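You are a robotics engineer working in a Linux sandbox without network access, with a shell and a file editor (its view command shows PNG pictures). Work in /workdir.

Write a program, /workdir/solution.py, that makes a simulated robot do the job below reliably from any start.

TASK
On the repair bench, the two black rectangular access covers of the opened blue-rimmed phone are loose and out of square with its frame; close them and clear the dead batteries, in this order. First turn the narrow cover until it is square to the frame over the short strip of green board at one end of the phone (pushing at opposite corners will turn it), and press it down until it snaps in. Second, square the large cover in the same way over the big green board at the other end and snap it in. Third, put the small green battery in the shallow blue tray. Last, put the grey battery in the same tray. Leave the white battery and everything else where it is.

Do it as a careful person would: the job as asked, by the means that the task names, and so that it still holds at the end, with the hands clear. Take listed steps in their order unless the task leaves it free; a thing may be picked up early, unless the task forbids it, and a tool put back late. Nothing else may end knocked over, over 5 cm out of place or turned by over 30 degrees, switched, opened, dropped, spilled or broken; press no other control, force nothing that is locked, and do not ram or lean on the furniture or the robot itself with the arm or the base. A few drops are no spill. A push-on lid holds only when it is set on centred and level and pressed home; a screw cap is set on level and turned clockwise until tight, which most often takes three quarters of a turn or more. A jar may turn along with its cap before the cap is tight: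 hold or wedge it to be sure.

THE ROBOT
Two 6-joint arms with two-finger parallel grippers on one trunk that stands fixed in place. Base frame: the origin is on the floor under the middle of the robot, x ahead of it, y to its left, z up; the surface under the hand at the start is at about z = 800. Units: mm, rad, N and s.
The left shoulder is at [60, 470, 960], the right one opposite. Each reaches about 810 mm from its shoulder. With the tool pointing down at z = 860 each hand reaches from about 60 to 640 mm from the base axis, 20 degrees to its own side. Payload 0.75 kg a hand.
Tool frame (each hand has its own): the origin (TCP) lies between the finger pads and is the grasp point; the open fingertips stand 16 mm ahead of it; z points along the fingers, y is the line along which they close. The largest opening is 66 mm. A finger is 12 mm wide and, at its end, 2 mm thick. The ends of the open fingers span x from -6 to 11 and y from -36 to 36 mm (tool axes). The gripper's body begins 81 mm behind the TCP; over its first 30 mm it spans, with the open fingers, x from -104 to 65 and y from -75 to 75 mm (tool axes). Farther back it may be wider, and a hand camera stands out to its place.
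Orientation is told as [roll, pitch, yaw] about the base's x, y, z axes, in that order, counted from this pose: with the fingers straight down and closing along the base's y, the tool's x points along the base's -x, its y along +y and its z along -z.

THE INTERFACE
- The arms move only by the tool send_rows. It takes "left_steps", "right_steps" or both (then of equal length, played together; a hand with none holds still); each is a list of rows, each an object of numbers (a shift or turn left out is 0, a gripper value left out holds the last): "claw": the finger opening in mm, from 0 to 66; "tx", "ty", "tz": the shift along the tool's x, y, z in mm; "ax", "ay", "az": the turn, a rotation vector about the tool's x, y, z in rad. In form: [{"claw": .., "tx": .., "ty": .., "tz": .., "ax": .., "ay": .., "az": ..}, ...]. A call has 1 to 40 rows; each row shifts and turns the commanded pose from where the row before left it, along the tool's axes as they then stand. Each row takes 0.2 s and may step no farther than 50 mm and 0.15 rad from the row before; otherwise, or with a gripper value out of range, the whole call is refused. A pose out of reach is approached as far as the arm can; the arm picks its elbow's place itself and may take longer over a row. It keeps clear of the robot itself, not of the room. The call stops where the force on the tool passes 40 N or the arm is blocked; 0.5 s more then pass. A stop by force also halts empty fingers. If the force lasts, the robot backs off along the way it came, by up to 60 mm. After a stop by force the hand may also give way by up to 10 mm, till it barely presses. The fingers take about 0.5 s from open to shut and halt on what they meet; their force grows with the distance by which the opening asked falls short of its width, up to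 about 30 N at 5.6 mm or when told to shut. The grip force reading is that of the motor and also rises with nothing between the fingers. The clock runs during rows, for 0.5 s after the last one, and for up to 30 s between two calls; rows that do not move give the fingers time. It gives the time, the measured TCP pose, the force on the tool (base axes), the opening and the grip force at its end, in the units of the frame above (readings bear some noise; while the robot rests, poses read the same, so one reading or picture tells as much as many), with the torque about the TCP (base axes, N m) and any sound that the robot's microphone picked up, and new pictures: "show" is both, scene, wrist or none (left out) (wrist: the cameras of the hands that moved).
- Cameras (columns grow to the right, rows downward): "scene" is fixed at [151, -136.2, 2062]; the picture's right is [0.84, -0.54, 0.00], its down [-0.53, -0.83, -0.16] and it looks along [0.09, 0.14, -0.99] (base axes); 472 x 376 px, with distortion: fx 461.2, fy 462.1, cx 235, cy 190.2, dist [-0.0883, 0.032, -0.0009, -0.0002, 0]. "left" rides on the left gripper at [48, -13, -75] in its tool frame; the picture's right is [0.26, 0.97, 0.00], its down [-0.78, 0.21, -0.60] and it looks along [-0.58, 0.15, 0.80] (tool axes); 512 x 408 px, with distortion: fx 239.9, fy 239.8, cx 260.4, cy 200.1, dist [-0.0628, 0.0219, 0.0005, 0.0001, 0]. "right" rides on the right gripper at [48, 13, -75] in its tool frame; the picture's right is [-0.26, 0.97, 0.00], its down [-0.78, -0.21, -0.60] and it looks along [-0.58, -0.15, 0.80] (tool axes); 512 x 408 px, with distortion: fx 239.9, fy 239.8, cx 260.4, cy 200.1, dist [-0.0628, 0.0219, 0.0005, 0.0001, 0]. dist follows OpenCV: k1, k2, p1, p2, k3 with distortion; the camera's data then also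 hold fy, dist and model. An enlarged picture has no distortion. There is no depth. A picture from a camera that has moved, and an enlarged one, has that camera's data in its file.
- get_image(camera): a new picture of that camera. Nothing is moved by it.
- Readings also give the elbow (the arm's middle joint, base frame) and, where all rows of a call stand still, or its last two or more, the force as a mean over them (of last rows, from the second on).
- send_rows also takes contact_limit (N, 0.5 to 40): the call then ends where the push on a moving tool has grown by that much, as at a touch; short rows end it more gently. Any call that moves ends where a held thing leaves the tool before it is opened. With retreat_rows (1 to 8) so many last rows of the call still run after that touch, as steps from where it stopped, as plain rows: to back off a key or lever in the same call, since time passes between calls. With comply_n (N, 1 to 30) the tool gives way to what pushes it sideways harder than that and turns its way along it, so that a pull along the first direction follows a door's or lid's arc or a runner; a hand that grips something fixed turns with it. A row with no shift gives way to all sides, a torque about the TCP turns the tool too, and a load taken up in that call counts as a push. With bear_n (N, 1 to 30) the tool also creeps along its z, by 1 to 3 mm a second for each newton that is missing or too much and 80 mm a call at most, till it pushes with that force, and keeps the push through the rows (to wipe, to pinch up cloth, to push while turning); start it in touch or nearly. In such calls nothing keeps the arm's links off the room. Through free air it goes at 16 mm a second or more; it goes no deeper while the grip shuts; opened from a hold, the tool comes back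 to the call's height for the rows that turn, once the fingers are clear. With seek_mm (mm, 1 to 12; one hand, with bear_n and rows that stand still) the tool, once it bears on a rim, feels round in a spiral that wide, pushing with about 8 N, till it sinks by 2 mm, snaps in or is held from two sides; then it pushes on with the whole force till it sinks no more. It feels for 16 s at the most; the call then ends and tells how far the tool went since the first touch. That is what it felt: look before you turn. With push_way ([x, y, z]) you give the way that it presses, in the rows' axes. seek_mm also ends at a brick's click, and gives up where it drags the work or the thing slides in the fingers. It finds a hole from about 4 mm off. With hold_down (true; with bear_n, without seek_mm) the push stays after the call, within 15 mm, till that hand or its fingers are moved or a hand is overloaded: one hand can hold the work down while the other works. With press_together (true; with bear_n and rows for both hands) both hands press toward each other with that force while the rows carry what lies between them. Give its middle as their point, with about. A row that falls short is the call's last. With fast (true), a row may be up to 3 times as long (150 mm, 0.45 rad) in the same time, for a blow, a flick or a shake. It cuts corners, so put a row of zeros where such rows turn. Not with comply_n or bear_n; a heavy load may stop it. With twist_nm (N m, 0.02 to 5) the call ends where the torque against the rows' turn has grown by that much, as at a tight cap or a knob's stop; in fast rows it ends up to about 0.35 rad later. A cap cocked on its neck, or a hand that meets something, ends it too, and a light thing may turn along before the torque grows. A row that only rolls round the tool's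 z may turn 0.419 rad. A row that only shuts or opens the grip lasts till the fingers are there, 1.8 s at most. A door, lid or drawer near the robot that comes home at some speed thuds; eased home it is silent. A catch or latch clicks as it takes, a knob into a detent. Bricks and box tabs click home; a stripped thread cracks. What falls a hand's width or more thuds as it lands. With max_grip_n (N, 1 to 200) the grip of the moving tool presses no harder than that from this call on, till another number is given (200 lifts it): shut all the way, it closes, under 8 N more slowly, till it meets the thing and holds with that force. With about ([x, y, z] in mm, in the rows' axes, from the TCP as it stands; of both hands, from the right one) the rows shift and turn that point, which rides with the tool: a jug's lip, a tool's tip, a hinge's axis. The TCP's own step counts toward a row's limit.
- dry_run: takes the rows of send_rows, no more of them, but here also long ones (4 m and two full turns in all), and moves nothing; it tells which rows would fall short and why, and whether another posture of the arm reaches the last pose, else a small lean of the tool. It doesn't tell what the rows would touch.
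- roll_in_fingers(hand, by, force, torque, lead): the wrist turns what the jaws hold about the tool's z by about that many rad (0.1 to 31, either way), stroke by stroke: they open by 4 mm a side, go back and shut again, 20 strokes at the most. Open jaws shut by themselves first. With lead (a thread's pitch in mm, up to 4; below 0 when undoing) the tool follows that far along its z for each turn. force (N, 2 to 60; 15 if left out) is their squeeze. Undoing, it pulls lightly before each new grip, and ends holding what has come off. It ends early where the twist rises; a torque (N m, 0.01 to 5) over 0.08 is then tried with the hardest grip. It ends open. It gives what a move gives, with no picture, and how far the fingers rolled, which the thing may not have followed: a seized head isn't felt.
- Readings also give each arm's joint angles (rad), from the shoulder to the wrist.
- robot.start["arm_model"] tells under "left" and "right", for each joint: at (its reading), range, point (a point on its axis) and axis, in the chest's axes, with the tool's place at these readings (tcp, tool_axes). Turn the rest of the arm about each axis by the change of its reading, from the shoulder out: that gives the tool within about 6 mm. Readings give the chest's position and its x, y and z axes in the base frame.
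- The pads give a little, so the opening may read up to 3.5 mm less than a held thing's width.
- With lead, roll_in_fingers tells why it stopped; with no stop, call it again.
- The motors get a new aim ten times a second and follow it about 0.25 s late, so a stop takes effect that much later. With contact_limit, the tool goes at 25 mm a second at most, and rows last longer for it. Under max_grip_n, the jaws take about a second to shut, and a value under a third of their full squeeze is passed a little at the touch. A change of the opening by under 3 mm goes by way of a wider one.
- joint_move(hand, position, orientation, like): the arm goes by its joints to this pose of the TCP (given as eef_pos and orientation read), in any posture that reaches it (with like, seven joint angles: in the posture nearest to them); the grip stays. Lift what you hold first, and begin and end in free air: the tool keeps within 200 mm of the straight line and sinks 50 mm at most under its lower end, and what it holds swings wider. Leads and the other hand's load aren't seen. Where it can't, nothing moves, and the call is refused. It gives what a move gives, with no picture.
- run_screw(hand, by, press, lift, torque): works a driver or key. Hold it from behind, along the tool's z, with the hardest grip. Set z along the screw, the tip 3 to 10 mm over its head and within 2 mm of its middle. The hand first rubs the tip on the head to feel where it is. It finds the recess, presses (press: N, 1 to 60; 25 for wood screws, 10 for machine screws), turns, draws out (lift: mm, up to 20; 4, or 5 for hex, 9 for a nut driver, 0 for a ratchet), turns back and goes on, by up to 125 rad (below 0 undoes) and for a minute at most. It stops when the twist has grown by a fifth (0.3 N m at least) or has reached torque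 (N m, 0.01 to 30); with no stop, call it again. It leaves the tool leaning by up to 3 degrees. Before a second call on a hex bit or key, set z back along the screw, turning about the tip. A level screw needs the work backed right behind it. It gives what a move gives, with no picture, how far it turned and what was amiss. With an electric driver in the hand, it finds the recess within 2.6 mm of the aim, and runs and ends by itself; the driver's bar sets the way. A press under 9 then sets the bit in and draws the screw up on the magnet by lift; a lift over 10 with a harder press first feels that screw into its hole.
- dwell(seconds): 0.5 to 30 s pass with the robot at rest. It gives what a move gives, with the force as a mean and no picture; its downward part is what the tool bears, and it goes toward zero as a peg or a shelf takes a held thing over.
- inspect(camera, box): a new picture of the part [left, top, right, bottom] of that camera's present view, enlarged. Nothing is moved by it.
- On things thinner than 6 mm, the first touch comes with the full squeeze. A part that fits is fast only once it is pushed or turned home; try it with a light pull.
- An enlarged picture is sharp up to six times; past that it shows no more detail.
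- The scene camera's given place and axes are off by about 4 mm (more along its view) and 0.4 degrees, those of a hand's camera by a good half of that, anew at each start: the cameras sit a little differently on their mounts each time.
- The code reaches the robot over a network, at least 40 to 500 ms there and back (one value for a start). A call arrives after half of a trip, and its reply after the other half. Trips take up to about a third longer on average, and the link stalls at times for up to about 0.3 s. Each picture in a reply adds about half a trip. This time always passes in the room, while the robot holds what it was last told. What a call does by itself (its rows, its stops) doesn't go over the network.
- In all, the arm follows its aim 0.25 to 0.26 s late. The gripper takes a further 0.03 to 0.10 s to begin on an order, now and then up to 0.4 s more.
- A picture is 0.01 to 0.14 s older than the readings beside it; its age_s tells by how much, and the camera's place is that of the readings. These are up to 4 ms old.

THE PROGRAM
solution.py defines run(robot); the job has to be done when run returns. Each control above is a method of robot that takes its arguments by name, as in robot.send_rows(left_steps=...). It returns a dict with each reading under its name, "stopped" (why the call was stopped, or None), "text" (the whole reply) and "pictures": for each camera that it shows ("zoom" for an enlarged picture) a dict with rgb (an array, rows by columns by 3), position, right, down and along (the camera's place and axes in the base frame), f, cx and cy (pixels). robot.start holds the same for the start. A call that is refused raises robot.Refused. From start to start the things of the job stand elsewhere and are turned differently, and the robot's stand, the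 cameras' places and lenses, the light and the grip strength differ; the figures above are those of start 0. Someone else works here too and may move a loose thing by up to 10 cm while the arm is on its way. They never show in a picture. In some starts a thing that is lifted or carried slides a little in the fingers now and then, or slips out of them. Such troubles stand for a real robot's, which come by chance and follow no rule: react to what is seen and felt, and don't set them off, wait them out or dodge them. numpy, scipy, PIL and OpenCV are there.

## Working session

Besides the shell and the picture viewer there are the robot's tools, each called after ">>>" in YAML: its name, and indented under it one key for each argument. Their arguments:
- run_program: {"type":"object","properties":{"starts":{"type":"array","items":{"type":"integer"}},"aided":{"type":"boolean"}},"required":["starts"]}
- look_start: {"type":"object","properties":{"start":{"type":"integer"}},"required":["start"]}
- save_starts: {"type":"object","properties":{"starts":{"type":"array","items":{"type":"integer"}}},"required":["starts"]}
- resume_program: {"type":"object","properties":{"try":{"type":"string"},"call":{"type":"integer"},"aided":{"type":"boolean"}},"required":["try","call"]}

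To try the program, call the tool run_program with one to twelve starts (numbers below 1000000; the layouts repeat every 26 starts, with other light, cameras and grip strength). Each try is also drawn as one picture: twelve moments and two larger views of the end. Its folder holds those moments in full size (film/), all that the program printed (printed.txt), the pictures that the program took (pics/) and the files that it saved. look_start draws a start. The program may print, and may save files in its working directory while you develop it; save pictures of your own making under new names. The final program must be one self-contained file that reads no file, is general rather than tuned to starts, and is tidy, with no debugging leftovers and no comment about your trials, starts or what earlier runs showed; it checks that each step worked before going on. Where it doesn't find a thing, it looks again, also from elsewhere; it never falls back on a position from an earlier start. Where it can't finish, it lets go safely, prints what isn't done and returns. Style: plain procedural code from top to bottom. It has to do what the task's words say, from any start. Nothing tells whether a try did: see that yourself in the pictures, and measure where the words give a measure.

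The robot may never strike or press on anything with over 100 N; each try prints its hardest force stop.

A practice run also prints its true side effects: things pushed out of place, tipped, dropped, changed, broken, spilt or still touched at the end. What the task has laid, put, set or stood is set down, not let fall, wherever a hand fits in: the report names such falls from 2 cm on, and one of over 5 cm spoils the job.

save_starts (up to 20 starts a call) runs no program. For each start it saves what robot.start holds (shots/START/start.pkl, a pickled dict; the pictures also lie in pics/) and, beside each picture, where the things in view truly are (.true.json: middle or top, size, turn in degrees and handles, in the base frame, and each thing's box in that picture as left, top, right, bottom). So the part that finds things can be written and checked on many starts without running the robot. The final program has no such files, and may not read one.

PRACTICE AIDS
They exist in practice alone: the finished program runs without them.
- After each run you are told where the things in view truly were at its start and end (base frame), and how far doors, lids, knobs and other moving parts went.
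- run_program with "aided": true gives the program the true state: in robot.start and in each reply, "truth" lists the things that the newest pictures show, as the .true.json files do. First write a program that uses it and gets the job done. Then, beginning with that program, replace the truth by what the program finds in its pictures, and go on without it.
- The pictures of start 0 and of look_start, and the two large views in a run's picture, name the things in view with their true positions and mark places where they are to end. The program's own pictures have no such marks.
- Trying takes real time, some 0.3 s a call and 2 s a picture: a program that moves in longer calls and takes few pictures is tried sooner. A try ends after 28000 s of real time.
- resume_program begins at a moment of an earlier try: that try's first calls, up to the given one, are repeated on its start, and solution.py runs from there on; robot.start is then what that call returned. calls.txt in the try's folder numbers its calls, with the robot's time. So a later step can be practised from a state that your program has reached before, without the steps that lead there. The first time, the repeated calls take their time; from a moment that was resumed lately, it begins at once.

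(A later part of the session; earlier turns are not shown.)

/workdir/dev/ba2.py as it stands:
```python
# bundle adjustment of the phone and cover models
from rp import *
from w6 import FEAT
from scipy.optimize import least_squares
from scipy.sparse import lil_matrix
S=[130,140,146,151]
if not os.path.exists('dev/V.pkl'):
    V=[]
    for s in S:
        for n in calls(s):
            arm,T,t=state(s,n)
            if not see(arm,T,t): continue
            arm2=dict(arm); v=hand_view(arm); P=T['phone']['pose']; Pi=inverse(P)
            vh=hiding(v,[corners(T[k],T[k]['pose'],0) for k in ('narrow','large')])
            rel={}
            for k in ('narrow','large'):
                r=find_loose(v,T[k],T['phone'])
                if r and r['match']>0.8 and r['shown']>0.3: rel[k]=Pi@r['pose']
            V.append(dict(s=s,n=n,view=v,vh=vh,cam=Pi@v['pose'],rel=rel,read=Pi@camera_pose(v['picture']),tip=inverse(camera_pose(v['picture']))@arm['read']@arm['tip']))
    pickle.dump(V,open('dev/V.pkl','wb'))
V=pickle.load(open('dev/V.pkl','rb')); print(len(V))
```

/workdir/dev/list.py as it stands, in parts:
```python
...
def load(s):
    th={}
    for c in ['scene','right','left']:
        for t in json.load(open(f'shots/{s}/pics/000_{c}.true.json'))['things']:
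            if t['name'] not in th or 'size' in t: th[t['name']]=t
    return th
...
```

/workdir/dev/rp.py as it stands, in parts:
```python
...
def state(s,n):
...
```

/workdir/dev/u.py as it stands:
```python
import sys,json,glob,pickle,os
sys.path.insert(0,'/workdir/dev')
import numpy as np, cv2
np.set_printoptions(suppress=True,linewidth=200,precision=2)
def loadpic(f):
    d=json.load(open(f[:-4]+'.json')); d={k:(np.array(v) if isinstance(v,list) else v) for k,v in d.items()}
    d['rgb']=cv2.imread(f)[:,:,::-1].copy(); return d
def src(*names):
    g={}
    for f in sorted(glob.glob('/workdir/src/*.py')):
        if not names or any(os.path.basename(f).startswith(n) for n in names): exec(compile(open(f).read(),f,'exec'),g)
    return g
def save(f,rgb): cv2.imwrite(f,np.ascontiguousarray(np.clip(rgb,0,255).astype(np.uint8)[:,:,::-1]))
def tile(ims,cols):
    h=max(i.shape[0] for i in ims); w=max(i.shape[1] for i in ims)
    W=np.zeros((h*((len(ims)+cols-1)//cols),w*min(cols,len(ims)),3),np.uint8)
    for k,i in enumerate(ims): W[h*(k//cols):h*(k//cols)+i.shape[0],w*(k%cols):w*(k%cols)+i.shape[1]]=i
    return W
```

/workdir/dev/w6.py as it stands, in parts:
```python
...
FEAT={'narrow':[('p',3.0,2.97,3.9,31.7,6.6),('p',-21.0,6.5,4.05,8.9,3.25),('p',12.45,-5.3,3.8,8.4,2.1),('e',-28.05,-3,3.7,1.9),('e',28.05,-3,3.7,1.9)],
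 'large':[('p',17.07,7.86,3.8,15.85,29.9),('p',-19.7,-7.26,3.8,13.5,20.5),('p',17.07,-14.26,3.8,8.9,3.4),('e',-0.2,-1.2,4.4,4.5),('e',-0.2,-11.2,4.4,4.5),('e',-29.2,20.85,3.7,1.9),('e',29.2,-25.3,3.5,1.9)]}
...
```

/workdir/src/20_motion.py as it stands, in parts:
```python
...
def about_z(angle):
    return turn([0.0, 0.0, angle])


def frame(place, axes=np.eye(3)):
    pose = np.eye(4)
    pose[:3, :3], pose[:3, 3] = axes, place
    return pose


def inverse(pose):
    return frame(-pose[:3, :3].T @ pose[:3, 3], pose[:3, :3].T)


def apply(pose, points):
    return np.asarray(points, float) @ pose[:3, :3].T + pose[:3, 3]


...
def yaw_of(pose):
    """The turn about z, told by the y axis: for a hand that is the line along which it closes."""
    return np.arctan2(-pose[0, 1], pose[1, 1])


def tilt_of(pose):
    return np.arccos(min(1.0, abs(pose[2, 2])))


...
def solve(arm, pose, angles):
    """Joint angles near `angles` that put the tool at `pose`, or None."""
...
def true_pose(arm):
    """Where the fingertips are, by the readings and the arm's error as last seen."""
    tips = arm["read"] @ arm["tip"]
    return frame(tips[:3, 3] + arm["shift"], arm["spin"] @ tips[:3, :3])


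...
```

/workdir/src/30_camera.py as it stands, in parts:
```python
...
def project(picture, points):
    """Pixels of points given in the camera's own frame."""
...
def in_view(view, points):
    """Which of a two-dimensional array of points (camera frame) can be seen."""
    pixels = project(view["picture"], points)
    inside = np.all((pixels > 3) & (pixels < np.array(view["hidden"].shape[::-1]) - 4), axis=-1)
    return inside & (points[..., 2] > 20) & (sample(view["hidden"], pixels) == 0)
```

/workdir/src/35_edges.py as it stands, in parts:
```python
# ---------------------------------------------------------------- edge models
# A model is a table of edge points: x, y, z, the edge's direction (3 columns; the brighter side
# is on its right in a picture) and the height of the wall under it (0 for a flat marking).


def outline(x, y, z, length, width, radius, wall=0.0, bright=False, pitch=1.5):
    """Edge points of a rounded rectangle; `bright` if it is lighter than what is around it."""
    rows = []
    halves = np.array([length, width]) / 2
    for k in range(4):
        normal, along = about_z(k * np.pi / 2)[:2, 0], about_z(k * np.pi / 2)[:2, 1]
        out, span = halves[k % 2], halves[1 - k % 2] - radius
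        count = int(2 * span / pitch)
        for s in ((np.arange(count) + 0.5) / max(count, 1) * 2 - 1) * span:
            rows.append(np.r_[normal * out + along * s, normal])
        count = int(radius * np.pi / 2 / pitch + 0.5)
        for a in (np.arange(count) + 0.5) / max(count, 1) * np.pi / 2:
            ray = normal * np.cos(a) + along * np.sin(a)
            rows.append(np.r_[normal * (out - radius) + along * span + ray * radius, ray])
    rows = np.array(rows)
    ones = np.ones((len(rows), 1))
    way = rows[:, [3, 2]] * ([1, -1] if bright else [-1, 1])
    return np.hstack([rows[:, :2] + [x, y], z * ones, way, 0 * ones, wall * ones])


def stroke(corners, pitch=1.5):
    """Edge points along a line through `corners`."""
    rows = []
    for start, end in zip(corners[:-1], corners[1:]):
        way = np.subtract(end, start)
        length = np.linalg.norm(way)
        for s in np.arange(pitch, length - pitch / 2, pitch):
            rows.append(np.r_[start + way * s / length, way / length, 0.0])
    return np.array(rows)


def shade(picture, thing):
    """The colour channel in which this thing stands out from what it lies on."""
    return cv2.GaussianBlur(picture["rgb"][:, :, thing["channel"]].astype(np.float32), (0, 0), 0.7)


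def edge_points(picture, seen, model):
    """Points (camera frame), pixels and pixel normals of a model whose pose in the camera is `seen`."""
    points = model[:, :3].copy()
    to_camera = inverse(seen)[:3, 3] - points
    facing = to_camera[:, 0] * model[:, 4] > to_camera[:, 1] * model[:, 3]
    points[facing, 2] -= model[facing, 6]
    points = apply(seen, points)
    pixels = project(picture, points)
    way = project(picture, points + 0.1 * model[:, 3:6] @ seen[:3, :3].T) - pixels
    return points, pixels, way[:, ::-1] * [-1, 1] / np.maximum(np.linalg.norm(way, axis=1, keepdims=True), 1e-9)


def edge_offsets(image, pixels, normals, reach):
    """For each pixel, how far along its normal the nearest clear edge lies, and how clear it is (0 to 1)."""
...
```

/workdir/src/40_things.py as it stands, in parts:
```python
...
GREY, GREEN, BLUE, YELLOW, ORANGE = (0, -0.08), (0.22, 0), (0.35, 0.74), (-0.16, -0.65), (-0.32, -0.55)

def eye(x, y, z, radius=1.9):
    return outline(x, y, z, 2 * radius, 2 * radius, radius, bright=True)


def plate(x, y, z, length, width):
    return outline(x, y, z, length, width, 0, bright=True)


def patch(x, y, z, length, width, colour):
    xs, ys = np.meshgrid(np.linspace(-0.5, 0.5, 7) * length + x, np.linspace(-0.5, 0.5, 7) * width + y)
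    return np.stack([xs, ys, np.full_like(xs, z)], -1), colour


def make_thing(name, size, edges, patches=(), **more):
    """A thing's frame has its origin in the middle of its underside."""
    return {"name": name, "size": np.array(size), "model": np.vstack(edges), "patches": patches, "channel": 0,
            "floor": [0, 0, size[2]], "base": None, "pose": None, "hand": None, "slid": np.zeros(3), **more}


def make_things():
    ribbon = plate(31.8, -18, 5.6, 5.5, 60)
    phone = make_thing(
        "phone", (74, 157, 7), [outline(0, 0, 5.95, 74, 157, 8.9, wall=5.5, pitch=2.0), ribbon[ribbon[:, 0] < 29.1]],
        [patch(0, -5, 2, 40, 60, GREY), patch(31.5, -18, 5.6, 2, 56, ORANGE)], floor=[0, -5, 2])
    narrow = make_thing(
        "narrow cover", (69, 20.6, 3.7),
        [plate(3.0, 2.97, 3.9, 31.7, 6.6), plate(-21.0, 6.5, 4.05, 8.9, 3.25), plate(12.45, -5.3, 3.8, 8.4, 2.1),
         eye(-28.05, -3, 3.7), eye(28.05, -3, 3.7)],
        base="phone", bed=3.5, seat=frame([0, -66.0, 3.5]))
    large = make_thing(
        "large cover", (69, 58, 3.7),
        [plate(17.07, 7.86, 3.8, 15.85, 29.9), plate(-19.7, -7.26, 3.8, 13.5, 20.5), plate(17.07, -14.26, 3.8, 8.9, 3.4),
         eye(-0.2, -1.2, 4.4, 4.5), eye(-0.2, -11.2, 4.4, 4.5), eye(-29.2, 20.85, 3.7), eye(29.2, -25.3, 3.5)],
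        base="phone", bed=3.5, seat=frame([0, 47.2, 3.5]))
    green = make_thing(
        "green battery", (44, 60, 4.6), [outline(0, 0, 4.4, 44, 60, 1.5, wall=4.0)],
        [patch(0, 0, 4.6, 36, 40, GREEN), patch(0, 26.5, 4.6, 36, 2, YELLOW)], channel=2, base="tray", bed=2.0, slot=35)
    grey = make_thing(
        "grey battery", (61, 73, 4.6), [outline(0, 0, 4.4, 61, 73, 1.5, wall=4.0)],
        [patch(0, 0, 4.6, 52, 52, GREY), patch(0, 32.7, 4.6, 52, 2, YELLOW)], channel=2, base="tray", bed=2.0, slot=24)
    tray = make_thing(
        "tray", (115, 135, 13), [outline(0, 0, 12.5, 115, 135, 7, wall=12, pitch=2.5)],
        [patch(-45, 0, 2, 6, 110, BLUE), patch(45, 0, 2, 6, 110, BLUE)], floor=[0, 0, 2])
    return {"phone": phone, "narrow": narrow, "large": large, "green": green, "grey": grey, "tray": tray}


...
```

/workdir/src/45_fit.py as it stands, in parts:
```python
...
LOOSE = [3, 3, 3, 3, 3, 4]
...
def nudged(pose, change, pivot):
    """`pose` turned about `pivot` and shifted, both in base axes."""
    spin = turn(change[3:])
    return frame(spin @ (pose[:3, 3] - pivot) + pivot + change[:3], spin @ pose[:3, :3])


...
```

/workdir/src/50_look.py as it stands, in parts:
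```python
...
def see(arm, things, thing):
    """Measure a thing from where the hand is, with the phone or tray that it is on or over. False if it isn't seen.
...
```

```bash
cd /workdir && cat >> dev/ba2.py <<'EOF'
GP={'hx':37,'hy':78.5,'R':8.9,'rt':1.5,'rb':0.6,'top':7.0}
FEAT['flex']=[('p',31.4,-18,5.6,5.5,73)]
FEAT['dots']=[('e',-7.2,-23.8,2,0.9),('e',12.6,-29,2,0.8),('e',-3,-37.5,2,0.9),('e',-23,6,2,0.7)]
for k in FEAT:
    for i,f in enumerate(FEAT[k]):
        for j,x in enumerate(f[1:]): GP[k,i,j]=x
names=list(GP); g=np.array([GP[n] for n in names],float); g0=g.copy(); IDX={n:i for i,n in enumerate(names)}
sig=np.array([1e-3 if n in('hx','hy','top') else 1.0 for n in names])
for k in('narrow','large'): sig[IDX[k,0,0]]=sig[IDX[k,0,1]]=1e-3
for k in('narrow','large'): sig[IDX[k,len(FEAT[k])-1,1]]=1e-3
O=outline(0,0,0,74,157,8.9,pitch=2.0); N=np.c_[O[:,4],-O[:,3]]; C=O[:,:2]-8.9*N; C/=[37-8.9,78.5-8.9]
UNIT={}
for k in FEAT:
    for i,f in enumerate(FEAT[k]):
        m=plate(0,0,0,*f[4:]) if f[0]=='p' else outline(0,0,0,2*f[4],2*f[4],f[4],bright=True,pitch=min(1.5,f[4]*0.8))
        if k=='flex': m=m[m[:,1]<28]
        UNIT[k,i]=(m[:,:2]/(np.array(f[4:]) if f[0]=='p' else f[4]),m[:,3:6])
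def pts(v,cam,cov,g):
    G=lambda n:g[IDX[n]]; out=[]
    xy=C*[G('hx')-G('R'),G('hy')-G('R')]+N*G('R'); d=np.c_[np.sum((xy-cam[:2,3])*N,1),np.full(len(xy),3.5-cam[2,3])]
    m=np.c_[-d[:,1],d[:,0]]; m/=np.linalg.norm(m,axis=1,keepdims=True); up=m[:,1]>0; r=np.where(up,G('rt'),G('rb'))
    P=np.c_[xy+N*(r*(m[:,0]-1))[:,None],np.where(up,G('top')-r,r)+r*m[:,1]]; out.append((P,O[:,3:6],0))
    for k in FEAT:
        if k in('narrow','large') and k not in v['rel']: continue
        T=np.eye(4) if k in('flex','dots') else frame([*cov[k][:2],3.5 if k=='narrow' else 7],about_z(cov[k][2]/50))
        for i,f in enumerate(FEAT[k]):
            u,w=UNIT[k,i]; j=IDX[k,i,0]; p=g[j:j+len(f)-1]
            out.append((apply(T,np.c_[u*p[3:]+p[:2],np.full(len(u),p[2])]),w@T[:3,:3].T,{'narrow':1,'large':2,'flex':3,'dots':4}[k]))
    return np.vstack([o[0] for o in out]),np.vstack([o[1] for o in out]),np.concatenate([np.full(len(o[0]),o[2]) for o in out])
COV={s:{k:np.median([[*v['rel'][k][:2,3],yaw_of(v['rel'][k])*50] for v in V if v['s']==s and k in v['rel']],0) for k in('narrow','large')} for s in S}
for v in V: v['gl']=np.zeros(2); v['im']=shade(v['view']['picture'],{'channel':0})
ng=len(g); n=ng+6*len(S)+8*len(V)
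for it,reach in enumerate((5,3,2,1.5,1.5,1.5,1.5)):
    H=np.zeros((n,n)); b=np.zeros(n); R=[]
    for vi,v in enumerate(V):
        pic=v['view']['picture']; cov=COV[v['s']]; P,W,K=pts(v,v['cam'],cov,g); ci=inverse(v['cam']); pc=apply(ci,P); px=project(pic,pc)
        way=project(pic,pc+0.1*W@ci[:3,:3].T)-px; nn=way[:,::-1]*[-1,1]/np.linalg.norm(way,axis=1,keepdims=True)
        gl=v['gl'][(K>0)*1]; off,cl=edge_offsets(v['im'],px+gl[:,None]*nn,nn,reach)
        vis=np.where((K==1)|(K==2),in_view(v['view'],pc[None])[0],in_view(v['vh'],pc[None])[0]); w=cl*vis/(1+(off/(reach/3))**2)**2
        def f(cam,cov,g): return np.sum((project(pic,apply(inverse(cam),pts(v,cam,cov,g)[0]))-px)*nn,1)/0.01
        J=[f(v['cam'],cov,g+0.01*e) for e in np.eye(ng)]
        for k in('narrow','large'):
            for e in np.eye(3): J.append(f(v['cam'],dict(cov,**{k:cov[k]+0.01*e}),g))
        for e in np.eye(6): J.append(f(nudged(v['cam'],0.01*e*[1,1,1,.01,.01,.01],v['cam'][:3,3]),cov,g))
        J+=[(K==0)*1.,(K>0)*1.]; J=np.array(J).T
        ix=np.r_[np.arange(ng),ng+6*S.index(v['s'])+np.arange(6),ng+6*len(S)+8*vi+np.arange(8)]
        H[np.ix_(ix,ix)]+=(J.T*w)@J; b[ix]+=(J.T*w)@off; R.append([np.sqrt(np.sum((w*off**2)[K==k])/max(np.sum(w[K==k]),1e-9)) for k in range(5)])
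        H[ix[-2:],ix[-2:]]+=4; b[ix[-2:]]-=4*v['gl']; H[ix[-8:-2],ix[-8:-2]]+=0.02
    H[np.arange(ng),np.arange(ng)]+=sig**-2; b[:ng]-=(g-g0)/sig**2
    x=np.linalg.solve(H+1e-3*np.eye(n),b); g+=x[:ng]
    for si,s in enumerate(S):
        COV[s]['narrow']+=x[ng+6*si:][:3]; COV[s]['large']+=x[ng+6*si+3:][:3]
    for vi,v in enumerate(V):
        y=x[ng+6*len(S)+8*vi:][:8]; v['cam']=nudged(v['cam'],y[:6]*[1,1,1,.01,.01,.01],v['cam'][:3,3]); v['gl']+=y[6:]
    print(it,np.mean(R,0))
print({k:round(g[IDX[k]],2) for k in names[:6]})
for k in FEAT:
    for i,f in enumerate(FEAT[k]): j=IDX[k,i,0]; print(k,f,g[j:j+len(f)-1])
for s in S: print(s,{k:c*[1,1,57.3/50] for k,c in COV[s].items()},np.mean([v['gl'] for v in V if v['s']==s],0),np.std([v['gl'] for v in V if v['s']==s],0))
pickle.dump([(v['s'],v['n'],v['cam'],v['read'],v['tip']) for v in V],open('dev/BA.pkl','wb')); pickle.dump(COV,open('dev/COV.pkl','wb'))
EOF
time python3 dev/ba2.py
```

```text
68
0 [0.31 0.6  0.56 0.69 1.23]
1 [0.24 0.24 0.23 0.28 0.33]
2 [0.21 0.18 0.19 0.23 0.24]
3 [0.18 0.16 0.16 0.21 0.21]
4 [0.17 0.15 0.16 0.2  0.21]
5 [0.17 0.15 0.16 0.2  0.21]
6 [0.17 0.15 0.16 0.2  0.21]
{'hx': np.float64(37.0), 'hy': np.float64(78.5), 'R': np.float64(8.99), 'rt': np.float64(2.36), 'rb': np.float64(3.56), 'top': np.float64(7.0)}
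narrow ('p', 3.0, 2.97, 3.9, 31.7, 6.6) [ 3.    2.97  4.12 31.49  6.56]
narrow ('p', -21.0, 6.5, 4.05, 8.9, 3.25) [-21.     6.5    4.17   8.63   3.14]
narrow ('p', 12.45, -5.3, 3.8, 8.4, 2.1) [12.32 -5.39  3.97  8.06  1.79]
narrow ('e', -28.05, -3, 3.7, 1.9) [-28.01  -3.01   3.86   1.72]
narrow ('e', 28.05, -3, 3.7, 1.9) [27.94 -3.    3.99  1.68]
large ('p', 17.07, 7.86, 3.8, 15.85, 29.9) [17.07  7.86  3.77 15.54 29.57]
large ('p', -19.7, -7.26, 3.8, 13.5, 20.5) [-19.42  -7.17   3.57  13.31  20.35]
large ('p', 17.07, -14.26, 3.8, 8.9, 3.4) [ 16.98 -14.16   3.83   8.63   3.12]
large ('e', -0.2, -1.2, 4.4, 4.5) [ 0.05 -1.06  3.96  4.6 ]
large ('e', -0.2, -11.2, 4.4, 4.5) [  0.01 -11.13   3.96   4.61]
large ('e', -29.2, 20.85, 3.7, 1.9) [-28.83  20.93   3.38   1.75]
large ('e', 29.2, -25.3, 3.5, 1.9) [ 28.96 -25.3    3.34   1.68]
flex ('p', 31.4, -18, 5.6, 5.5, 73) [ 31.61 -17.56   5.65   4.73  72.78]
dots ('e', -7.2, -23.8, 2, 0.9) [ -7.37 -23.96   2.69   0.97]
dots ('e', 12.6, -29, 2, 0.8) [ 13.34 -29.04   2.73   0.75]
dots ('e', -3, -37.5, 2, 0.9) [ -3.  -37.5   2.    0.9]
dots ('e', -23, 6, 2, 0.7) [-24.7    6.04   2.66   0.73]
130 {'narrow': array([  0.78, -48.65, -34.21]), 'large': array([16.44, 54.26, 66.  ])} [-0.01 -0.29] [0.18 0.1 ]
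140 {'narrow': array([  0.64, -48.71, -34.39]), 'large': array([16.35, 54.18, 65.81])} [-0.01 -0.29] [0.23 0.08]
146 {'narrow': array([  0.67, -48.5 , -34.57]), 'large': array([16.35, 54.38, 66.08])} [-0.   -0.29] [0.28 0.07]
151 {'narrow': array([  0.71, -48.67, -34.26]), 'large': array([16.39, 54.25, 66.02])} [ 0.05 -0.3 ] [0.17 0.07]
real	0m52.974s
user	1m37.979s
sys	0m0.311s
```

```bash
cd /workdir && python3 - <<'EOF'
s=open('src/35_edges.py').read()
s=s.replace('''# A model is a table of edge points: x, y, z, the edge's direction (3 columns; the brighter side
# is on its right in a picture) and the height of the wall under it (0 for a flat marking).''','''# A model is a table of edge points: x, y, z, the edge's direction (3 columns; the brighter side is on
# its right in a picture), the height of the wall under it and the radius to which that is rounded off.''')
s=s.replace('wall=0.0, bright=False','wall=0.0, bulge=0.0, bright=False').replace('0 * ones, wall * ones]','0 * ones, wall * ones, bulge * ones]').replace('way / length, 0.0]','way / length, 0.0, 0.0]')
a=s.index('    points = model[:, :3].copy()'); b=s.index('    pixels = project(picture, points)')
s=s[:a]+'''    outward = model[:, [4, 3, 5]] * [1, -1, 0]
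    sight = model[:, :3] - inverse(seen)[:3, 3]
    slant = np.arctan2(np.sum(sight * outward, axis=1), -sight[:, 2])
    points = model[:, :3] + outward * (model[:, 7] * (np.cos(slant) - 1))[:, None]
    points[:, 2] += model[:, 7] * np.sin(slant) - model[:, 6] * (slant < 0)
    points = apply(seen, points)
'''+s[b:]
open('src/35_edges.py','w').write(s)
s=open('src/40_things.py').read()
a=s.index('    ribbon = plate'); b=s.index('    green = make_thing')
s=s[:a]+'''    phone = make_thing(
        "phone", (74, 157, 7),
        [outline(0, 0, 4.6, 74, 157, 9, wall=1.4, bulge=2.4, pitch=2.0), plate(31.6, -17.55, 5.65, 5.0, 73.0, pitch=3.0),
         eye(-7.4, -23.95, 2.7, 1.1), eye(13.35, -29.05, 2.7, 1.0), eye(-24.7, 6.05, 2.7, 1.0)],
        [patch(0, -5, 2.7, 40, 60, GREY), patch(31.5, -18, 5.6, 2, 56, ORANGE)], floor=[0, -5, 2.7])
    narrow = make_thing(
        "narrow cover", (69, 20.6, 3.7),
        [plate(3.0, 2.97, 4.0, 31.5, 6.55), plate(-21.0, 6.5, 4.05, 8.65, 3.15), plate(12.3, -5.4, 3.9, 8.05, 1.8),
         eye(-28.0, -3, 3.8), eye(28.0, -3, 3.8)],
        base="phone", bed=3.6, seat=frame([0, -66.0, 3.6]))
    large = make_thing(
        "large cover", (69, 58, 3.7),
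        [plate(17.0, 7.85, 3.8, 15.55, 29.55), plate(-19.5, -7.15, 3.6, 13.3, 20.35), plate(16.9, -14.15, 3.8, 8.65, 3.1),
         eye(-0.05, -1.05, 3.95, 4.6), eye(-0.05, -11.15, 3.95, 4.6), eye(-28.9, 20.95, 3.4), eye(28.9, -25.3, 3.4)],
        base="phone", bed=3.6, seat=frame([0, 47.2, 3.6]))
'''+s[b:]
s=s.replace('def eye(x, y, z, radius=1.9):\n    return outline(x, y, z, 2 * radius, 2 * radius, radius, bright=True)','def eye(x, y, z, radius=1.7):\n    return outline(x, y, z, 2 * radius, 2 * radius, radius, bright=True, pitch=min(1.5, 0.75 * radius))')
s=s.replace('def plate(x, y, z, length, width):\n    return outline(x, y, z, length, width, 0, bright=True)','def plate(x, y, z, length, width, pitch=1.5):\n    return outline(x, y, z, length, width, 0, bright=True, pitch=pitch)')
open('src/40_things.py','w').write(s)
EOF
cat > dev/w7.py <<'EOF'
from rp import *
BA={(s,n):(cam,read,tip) for s,n,cam,read,tip in pickle.load(open('dev/BA.pkl','rb'))}; COV=pickle.load(open('dev/COV.pkl','rb'))
g=see.__globals__; old=g['best_fit']; L=[]
def bf(view,thing,guesses,doubt,cd,re):
    if len(sys.argv)>1: g['GLARE']=float(sys.argv[1]) if thing['name']=='phone' else 0.25
    r=old(view,thing,guesses,doubt,cd,re)
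    if r: L.append((thing['name'],doubt,r))
    return r
g['best_fit']=bf
E=[]
for (s,n),(cam,read,tip) in BA.items():
    arm,T,t=state(s,n); L.clear(); ok=see(arm,T,t); P=inverse(T['phone']['pose']); k='narrow' if t is T['narrow'] else 'large'
    d=(P@t['pose']); e=np.r_[d[:2,3],yaw_of(d)*50]-COV[s][k]; dt=(P@true_pose(arm))[:3,3]-(cam@tip)[:3,3]
    lo=[r for nm,dd,r in L if nm==t['name'] and dd is LOOSE][-1]; ph=[r for nm,dd,r in L if nm=='phone'][-1]
    E.append(np.r_[e,dt,lo['pose'][2,3]-(803.6 if k=='narrow' else 807),np.degrees(tilt_of(lo['pose'])),true_pose(arm)[2,3]-800])
    if np.abs(e).max()>0.45 or abs(dt[2])>1.2: print(s,n,k,E[-1],'%.2f %.2f'%(ph['match'],ph['shown']))
E=np.array(E)
for m in (E[:,-1]<35,E[:,-1]>35): print('mean',E[m].mean(0),'\nstd ',E[m].std(0))
EOF
python3 dev/w7.py 0.25; python3 dev/w7.py 0.03
```

```text
130 31 narrow [-0.06 -0.24  0.54 -0.09 -0.14  0.06  0.74  0.96 22.24] 0.92 0.52
130 35 large [-0.27  0.54  0.15 -0.28  0.45  0.26  0.59  0.5  23.34] 0.96 0.79
130 37 large [ 0.17  0.52 -0.09  0.52  0.39 -0.77 -0.81  0.29 53.8 ] 1.00 0.79
140 15 narrow [ 0.07  0.58  0.03  0.08  0.76  0.2   0.08  1.42 17.31] 0.97 0.47
140 37 large [-0.47 -0.14  0.16 -0.93 -1.2  -0.13  1.75  0.61 55.7 ] 0.81 0.34
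146 15 narrow [-0.24  0.08  0.07  0.03 -0.08  1.25  1.27  1.26 20.42] 0.97 0.65
146 19 large [-0.33  0.44  0.34  0.34  0.65 -3.03  0.64  1.14 24.4 ] 0.96 0.46
146 31 narrow [ 0.19 -0.5  -0.14  0.05 -0.45  0.99  0.78  0.46 19.18] 0.87 0.58
151 19 large [-3.75 -2.5   0.34 -4.56 -2.68  5.89  6.13  2.07 27.96] 0.64 0.30
151 21 large [  0.31 -12.69  -0.09  -0.77 -13.91   0.65   0.5    1.56  56.85] 0.65 0.31
mean [-0.12 -0.07  0.03 -0.19 -0.24  0.2   0.47  0.8  21.79] 
std  [0.68 0.49 0.18 0.84 0.74 1.21 1.11 0.47 2.73]
mean [ 0.04 -0.33  0.02 -0.2  -0.61 -0.03 -0.05  0.58 63.47] 
std  [0.17 2.1  0.12 0.59 2.32 0.34 0.6  0.33 7.45]
130 31 narrow [-0.01 -0.23  0.59 -0.07 -0.18 -0.09  0.61  1.   22.1 ] 0.92 0.52
130 35 large [-0.29  0.52  0.15 -0.31  0.44  0.29  0.63  0.52 23.37] 0.96 0.79
130 37 large [ 0.15  0.51 -0.08  0.51  0.34 -0.87 -0.89  0.28 53.69] 1.00 0.79
140 15 narrow [ 0.07  0.55  0.03  0.1   0.74  0.28  0.15  1.41 17.39] 0.98 0.47
140 37 large [-0.5  -0.15  0.17 -0.92 -1.14 -0.21  1.68  0.62 55.63] 0.81 0.34
146 15 narrow [-0.21  0.04  0.12  0.11 -0.14  1.32  1.33  1.17 20.5 ] 0.99 0.65
146 19 large [-0.33  0.44  0.34  0.34  0.65 -3.03  0.57  1.15 24.4 ] 0.97 0.46
146 31 narrow [ 0.21 -0.48 -0.14 -0.02 -0.37  1.19  0.97  0.34 19.38] 0.89 0.58
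151 19 large [-3.73 -2.51  0.31 -4.53 -2.68  5.75  6.01  2.07 27.82] 0.63 0.29
151 21 large [  0.31 -12.69  -0.1   -0.76 -13.9    0.63   0.48   1.55  56.83] 0.65 0.31
mean [-0.11 -0.07  0.03 -0.19 -0.24  0.23  0.49  0.8  21.81] 
std  [0.67 0.49 0.19 0.84 0.74 1.2  1.09 0.47 2.72]
mean [ 0.04 -0.32  0.02 -0.23 -0.6  -0.08 -0.08  0.58 63.41] 
std  [0.17 2.1  0.12 0.59 2.32 0.38 0.61 0.32 7.39]
```

```bash
cd /workdir && ls && wc -l src/*.py && cat src/10_head.py src/20_motion.py src/30_camera.py
```

```text
__pycache__
dev
pics
runs
shots
solution.py
src
src_old2
start0
    6 src/10_head.py
  276 src/20_motion.py
   49 src/30_camera.py
   71 src/35_edges.py
   74 src/40_things.py
   94 src/45_fit.py
  195 src/50_look.py
  150 src/60_handle.py
   80 src/70_job.py
  995 total
import itertools

import cv2
import numpy as np
from scipy.spatial.transform import Rotation

# ---------------------------------------------------------------- geometry (mm, rad)

DOWN = np.diag([-1.0, 1.0, -1.0])  # tool axes with the fingers straight down


def turn(vector):
    return Rotation.from_rotvec(vector).as_matrix()


def turn_of(matrix):
    return Rotation.from_matrix(matrix).as_rotvec()


def about_z(angle):
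    return turn([0.0, 0.0, angle])


def frame(place, axes=np.eye(3)):
    pose = np.eye(4)
    pose[:3, :3], pose[:3, 3] = axes, place
    return pose


def inverse(pose):
    return frame(-pose[:3, :3].T @ pose[:3, 3], pose[:3, :3].T)


def apply(pose, points):
    return np.asarray(points, float) @ pose[:3, :3].T + pose[:3, 3]


def raised(pose, height):
    return frame(pose[:3, 3] + [0, 0, height], pose[:3, :3])


def at_height(pose, z):
    return raised(pose, z - pose[2, 3])


def yaw_of(pose):
    """The turn about z, told by the y axis: for a hand that is the line along which it closes."""
    return np.arctan2(-pose[0, 1], pose[1, 1])


def tilt_of(pose):
    return np.arccos(min(1.0, abs(pose[2, 2])))


def levelled(pose):
    return frame(pose[:3, 3], about_z(yaw_of(pose)))


def wrap(angle):
    return (angle + np.pi) % (2 * np.pi) - np.pi


def pointing_down(place, yaw, lean=0.0):
    """A pose of the fingertips; they lean about the line along which they close."""
    return frame(place, about_z(yaw) @ DOWN @ turn([0.0, lean, 0.0]))


# ---------------------------------------------------------------- arms

JOINTS = [0, 1, 3, 4, 5, 6]
# How far each joint trails its command while it turns up or down; refined while moving.
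LAG_UP = np.array([2.0, 12.0, 7.0, 2.0, 5.0, 4.0]) / 1000
LAG_DOWN = np.array([-2.0, -28.0, -12.0, -4.0, -3.0, -3.0]) / 1000
STIFFNESS = np.array([43.0, 265.0, 227.0, 10.0, 37.0, 10.0])  # N m / rad
# The fingertips' frame has the tool's axes and lies midway between the two tip edges.
TIP = frame([3.2, 0.0, 16.2])
WIDE = 66.0  # the largest opening
EASY_REACH, WORK_REACH, LONG_REACH = 570.0, 585.0, 592.0  # from the shoulder to the wrist


def forward(arm, angles):
    """Tool pose and Jacobian at these six joint angles."""
    pose, axes, points = frame(arm["chest"]), [], []
    for axis, point, spin in zip(arm["axes"], arm["points"], turn(arm["axes"] * (angles - arm["at"])[:, None])):
        axes.append(pose[:3, :3] @ axis)
        points.append(apply(pose, point))
        pose = pose @ frame(point - spin @ point, spin)
    pose = pose @ arm["tool"]
    axes = np.array(axes)
    return pose, np.hstack([np.cross(axes, pose[:3, 3] - points), axes]).T


def tip_slopes(arm, angles):
    """How far the fingertips go in x, y and z as each joint turns."""
    pose, jacobian = forward(arm, angles)
    return jacobian[:3] + np.cross(jacobian[3:].T, pose[:3, :3] @ arm["tip"][:3, 3]).T


def solve(arm, pose, angles):
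    """Joint angles near `angles` that put the tool at `pose`, or None."""
    angles = np.array(angles, float)
    for _ in range(20):
        now, jacobian = forward(arm, angles)
        miss = np.r_[pose[:3, 3] - now[:3, 3], turn_of(pose[:3, :3] @ now[:3, :3].T)]
        step = np.linalg.lstsq(jacobian, miss, rcond=None)[0]
        if np.abs(step).max() < 1e-5:
            return angles
        angles += step * min(1.0, 0.4 / np.abs(step).max())
    return None


def within_range(arm, angles, margin):
    return angles is not None and np.all((angles > arm["range"][:, 0] + margin) & (angles < arm["range"][:, 1] - margin))


def bearing(arm, place):
    """Distance and direction of a place from the shoulder, seen from above."""
    way = place[:2] - arm["shoulder"][:2]
    return np.linalg.norm(way), np.arctan2(way[1], way[0])


def stretch(arm, pose):
    """How far the wrist is from the shoulder with the tool at this pose."""
    return np.linalg.norm(apply(pose, arm["wrist"]) - arm["shoulder"])


def drawn_in(arm, pose, limit):
    """The tool pose moved level toward the shoulder, as far as it takes to keep the stretch under `limit`."""
    way = apply(pose, arm["wrist"]) - arm["shoulder"]
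    excess = max(0.0, 1 - np.sqrt(limit ** 2 - way[2] ** 2) / np.hypot(way[0], way[1]))
    return frame(pose[:3, 3] - excess * way * [1, 1, 0], pose[:3, :3])


def within_reach(arm, tips):
    """A pose of the fingertips, drawn in if the arm would have to stretch for it."""
    pose = reading_for(arm, tips)
    return frame(tips[:3, 3] + (drawn_in(arm, pose, EASY_REACH) - pose)[:3, 3], tips[:3, :3])


def posture(arm, tips):
    """The joint angles for a pose of the fingertips, or None if they are out of range."""
    pose = reading_for(arm, tips)
    home = frame(arm["chest"]) @ arm["tool"]
    swing = bearing(arm, apply(pose, arm["wrist"]))[1] - bearing(arm, home[:3, 3])[1]
    roll = yaw_of(pose) - yaw_of(home) - swing
    rough = [arm["at"][0] + swing * arm["axes"][0, 2], 0.6, 1.4, 0.0, 1.1, arm["at"][5] + roll * arm["axes"][5, 2]]
    angles = solve(arm, pose, rough)
    if angles is None:
        return None
    angles[5] = wrap(angles[5])
    return angles if within_range(arm, angles, 0.15) and angles[4] > 0.3 else None


def take_reading(arm, reply):
    side = arm["side"]
    axes = Rotation.from_euler("xyz", reply[side + "_orientation"]).as_matrix() @ DOWN
    arm["read"] = frame(reply[side + "_eef_pos"], axes)
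    rough = np.array(reply[side + "_joint angles"])[JOINTS]
    exact = solve(arm, arm["read"], rough)
    arm["angles"] = rough if exact is None else exact
    arm["width"] = reply[side + "_grip_width"]
    arm["snaps"] += "snap" in str(reply.get("heard"))


def make_arm(robot, side):
    model, chest = robot.start["arm_model"][side], np.array(robot.start["chest position"])
    axes, points = np.array(model["axis"])[JOINTS], np.array(model["point"])[JOINTS]
    tool = frame(model["tcp"], turn(turn_of(np.array(model["tool_axes"]).T)))
    arm = {
        "robot": robot, "side": side, "chest": chest, "tool": tool, "points": points,
        "axes": axes / np.linalg.norm(axes, axis=1, keepdims=True),
        "at": np.array(model["at"])[JOINTS], "range": np.array(model["range"])[JOINTS],
        "shoulder": chest + points[1], "wrist": apply(inverse(tool), points[4]),
        "lag_up": LAG_UP.copy(), "lag_down": LAG_DOWN.copy(),
        "tip": TIP, "shift": np.zeros(3), "spin": np.eye(3),
        "snaps": 0,
    }
    take_reading(arm, robot.start)
    arm["command"], arm["aim"] = arm["read"], arm["angles"]
    return arm


def true_pose(arm):
    """Where the fingertips are, by the readings and the arm's error as last seen."""
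    tips = arm["read"] @ arm["tip"]
    return frame(tips[:3, 3] + arm["shift"], arm["spin"] @ tips[:3, :3])


def reading_for(arm, tips):
    return frame(tips[:3, 3] - arm["shift"], arm["spin"].T @ tips[:3, :3]) @ inverse(arm["tip"])


def send(arm, path, claw=None, **options):
    """Command these joint angles, one row each."""
    rows = []
    for angles in path:
        step = inverse(arm["command"]) @ forward(arm, angles)[0]
        shift, spin = np.round(step[:3, 3], 1), np.round(turn_of(step[:3, :3]), 3)
        arm["command"], arm["aim"] = arm["command"] @ frame(shift, turn(spin)), angles
        rows.append(dict(zip(("tx", "ty", "tz", "ax", "ay", "az"), map(float, np.r_[shift, spin]))))
        if claw is not None:
            rows[-1]["claw"] = round(float(claw), 1)
    for first in range(0, len(rows), 40):
        reply = arm["robot"].send_rows(**{arm["side"] + "_steps": rows[first:first + 40]}, **options)
        take_reading(arm, reply)
        if reply["stopped"]:
            arm["command"], arm["aim"] = arm["read"], arm["angles"]
            raise RuntimeError(f"the {arm['side']} hand was stopped: {reply['stopped']}")


def set_fingers(arm, width, **options):
    send(arm, [arm["aim"]] * 4, min(width, WIDE), **options)


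def route(arm, angles, goal, speed):
    """Joint angles along a straight line to the tool pose `goal`, turning the way that the wrist allows."""
    here = forward(arm, angles)[0]
    short = wrap(yaw_of(goal) - yaw_of(here))
    limit = max(LONG_REACH, stretch(arm, here), stretch(arm, goal)) + 0.01
    for yaw in (short, short - 2 * np.pi * np.sign(short)):
        lean = turn_of((about_z(yaw) @ here[:3, :3]).T @ goal[:3, :3])
        shift = goal[:3, 3] - here[:3, 3]
        count = max(np.linalg.norm(shift) / (0.2 * speed), (abs(yaw) + np.linalg.norm(lean)) / min(0.11, 0.002 * speed))
        path = [angles]
        for share in np.linspace(0, 1, int(count) + 2)[1:]:
            axes = about_z(share * yaw) @ here[:3, :3] @ turn(share * lean)
            path.append(solve(arm, drawn_in(arm, frame(here[:3, 3] + share * shift, axes), limit), path[-1]))
            if not within_range(arm, path[-1], 0.02):
                break
        else:
            return path[1:]
    raise RuntimeError(f"the {arm['side']} hand cannot reach {goal[:3, 3].round()}")


def move(arm, *goals, speed=40.0, claw=None):
    """Take the fingertips through these poses in straight lines, making up for the joints' friction."""
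    angles, lag = arm["angles"], arm["aim"] - arm["angles"]
    path, run = [], np.zeros(6)
    for goal in goals:
        for ahead in route(arm, angles, reading_for(arm, goal), speed):
            run = np.where((ahead - angles) * run > 0, run, 0) + ahead - angles
            new_lag = np.where(run > 0.001, arm["lag_up"], np.where(run < -0.001, arm["lag_down"], lag))
            if np.abs(new_lag - lag).max() > 0.012:
                path.append(angles + lag + 0.8 * (new_lag - lag))
            angles, lag = ahead, new_lag
            path.append(angles + lag)
    send(arm, path, claw)


def arrive(arm, goal, sideways, height, tries=6):
    """Come down on `goal` with every joint turning, again and again until the readings are this close.

    The joints stick and slip, so a small correction is no better than a new approach.
    """
    angles = solve(arm, reading_for(arm, goal), arm["angles"])
    if not within_range(arm, angles, 0.05):
        raise RuntimeError(f"the {arm['side']} hand cannot reach {goal[:3, 3].round()}")
    slopes = tip_slopes(arm, angles)
    swing = np.array([0.012, 0.0, 0.008, 0.0, 0.0, 0.025])
    swing[[1, 3, 4]] = np.linalg.solve(slopes[:, [1, 3, 4]], [0, 0, -9.0] - slopes @ swing)
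    for _ in range(tries):
        lag = np.where(swing > 0, arm["lag_up"], arm["lag_down"])
        back = angles - swing + np.where(swing < 0, arm["lag_up"], arm["lag_down"])
        path = [arm["aim"] + (back - arm["aim"]) * share for share in (0.5, 1, 1)]
        send(arm, path + [angles + lag - swing * share for share in (1, 0.8, 0.6, 0.4, 0.2, 0)])
        miss = 0.3 * np.clip(angles - arm["angles"], -0.006, 0.006)
        arm["lag_up"] = np.clip(arm["lag_up"] + np.where(swing > 0, miss, 0), LAG_UP - 0.012, LAG_UP + 0.012)
        arm["lag_down"] = np.clip(arm["lag_down"] + np.where(swing < 0, miss, 0), LAG_DOWN - 0.012, LAG_DOWN + 0.012)
        now = true_pose(arm)
        off = now[:3, 3] - goal[:3, 3]
        if np.hypot(*off[:2]) < sideways and abs(off[2]) < height and abs(wrap(yaw_of(now) - yaw_of(goal))) < sideways / 50:
            return


def bear_down(arm, force):
    """Press straight down with about this force (N) from where the fingertips touch."""
    goal = arm["aim"].copy()
    goal[1:3] = (arm["angles"] + arm["lag_up"])[1:3]
    goal -= force * tip_slopes(arm, arm["angles"])[2] / 1000 / STIFFNESS
    send(arm, [arm["aim"] + (goal - arm["aim"]) * share for share in (0.25, 0.5, 0.75, 1, 1, 1)])


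# ---------------------------------------------------------------- pictures


def camera_pose(picture):
    axes = np.array([picture["right"], picture["down"], picture["along"]], float).T
    return frame(picture["position"], turn(turn_of(axes)))


def project(picture, points):
    """Pixels of points given in the camera's own frame."""
    ray = points[..., :2] / np.maximum(points[..., 2:], 1.0)
    x, y = ray[..., 0], ray[..., 1]
    if picture.get("dist") is not None:
        k1, k2, p1, p2, k3 = picture["dist"]
        r = np.minimum(x * x + y * y, 3.0)
        gain = 1 + r * (k1 + r * (k2 + r * k3))
        x, y = (x * gain + 2 * p1 * x * y + p2 * (r + 2 * x * x),
                y * gain + 2 * p2 * x * y + p1 * (r + 2 * y * y))
    return np.stack([picture["f"] * x + picture["cx"], picture.get("fy", picture["f"]) * y + picture["cy"]], -1)


def sample(image, pixels):
    """The image's values at a two-dimensional array of pixels."""
    pixels = np.clip(pixels, -1e4, 1e4).astype(np.float32)
    return cv2.remap(image, pixels[..., 0], pixels[..., 1], cv2.INTER_LINEAR, borderMode=cv2.BORDER_REPLICATE)


def plain_view(picture):
    """A view is a picture with its camera's pose, the point about which that may be turned, and a mask."""
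    return {"picture": picture, "pose": camera_pose(picture), "pivot": MIDDLE[:3, 3],
            "hidden": np.zeros(picture["rgb"].shape[:2], np.uint8)}


def hiding(view, bodies):
    """The view with all masked that lies behind these sets of points."""
    mask = np.zeros_like(view["hidden"])
    for points in bodies:
        pixels = np.clip(project(view["picture"], apply(inverse(view["pose"]), points)), -3000, 3000)
        cv2.fillConvexPoly(mask, cv2.convexHull(np.round(pixels).astype(np.int32)), 255)
    return dict(view, hidden=view["hidden"] | cv2.dilate(mask, np.ones((5, 5), np.uint8)))


def in_view(view, points):
    """Which of a two-dimensional array of points (camera frame) can be seen."""
    pixels = project(view["picture"], points)
    inside = np.all((pixels > 3) & (pixels < np.array(view["hidden"].shape[::-1]) - 4), axis=-1)
    return inside & (points[..., 2] > 20) & (sample(view["hidden"], pixels) == 0)
```

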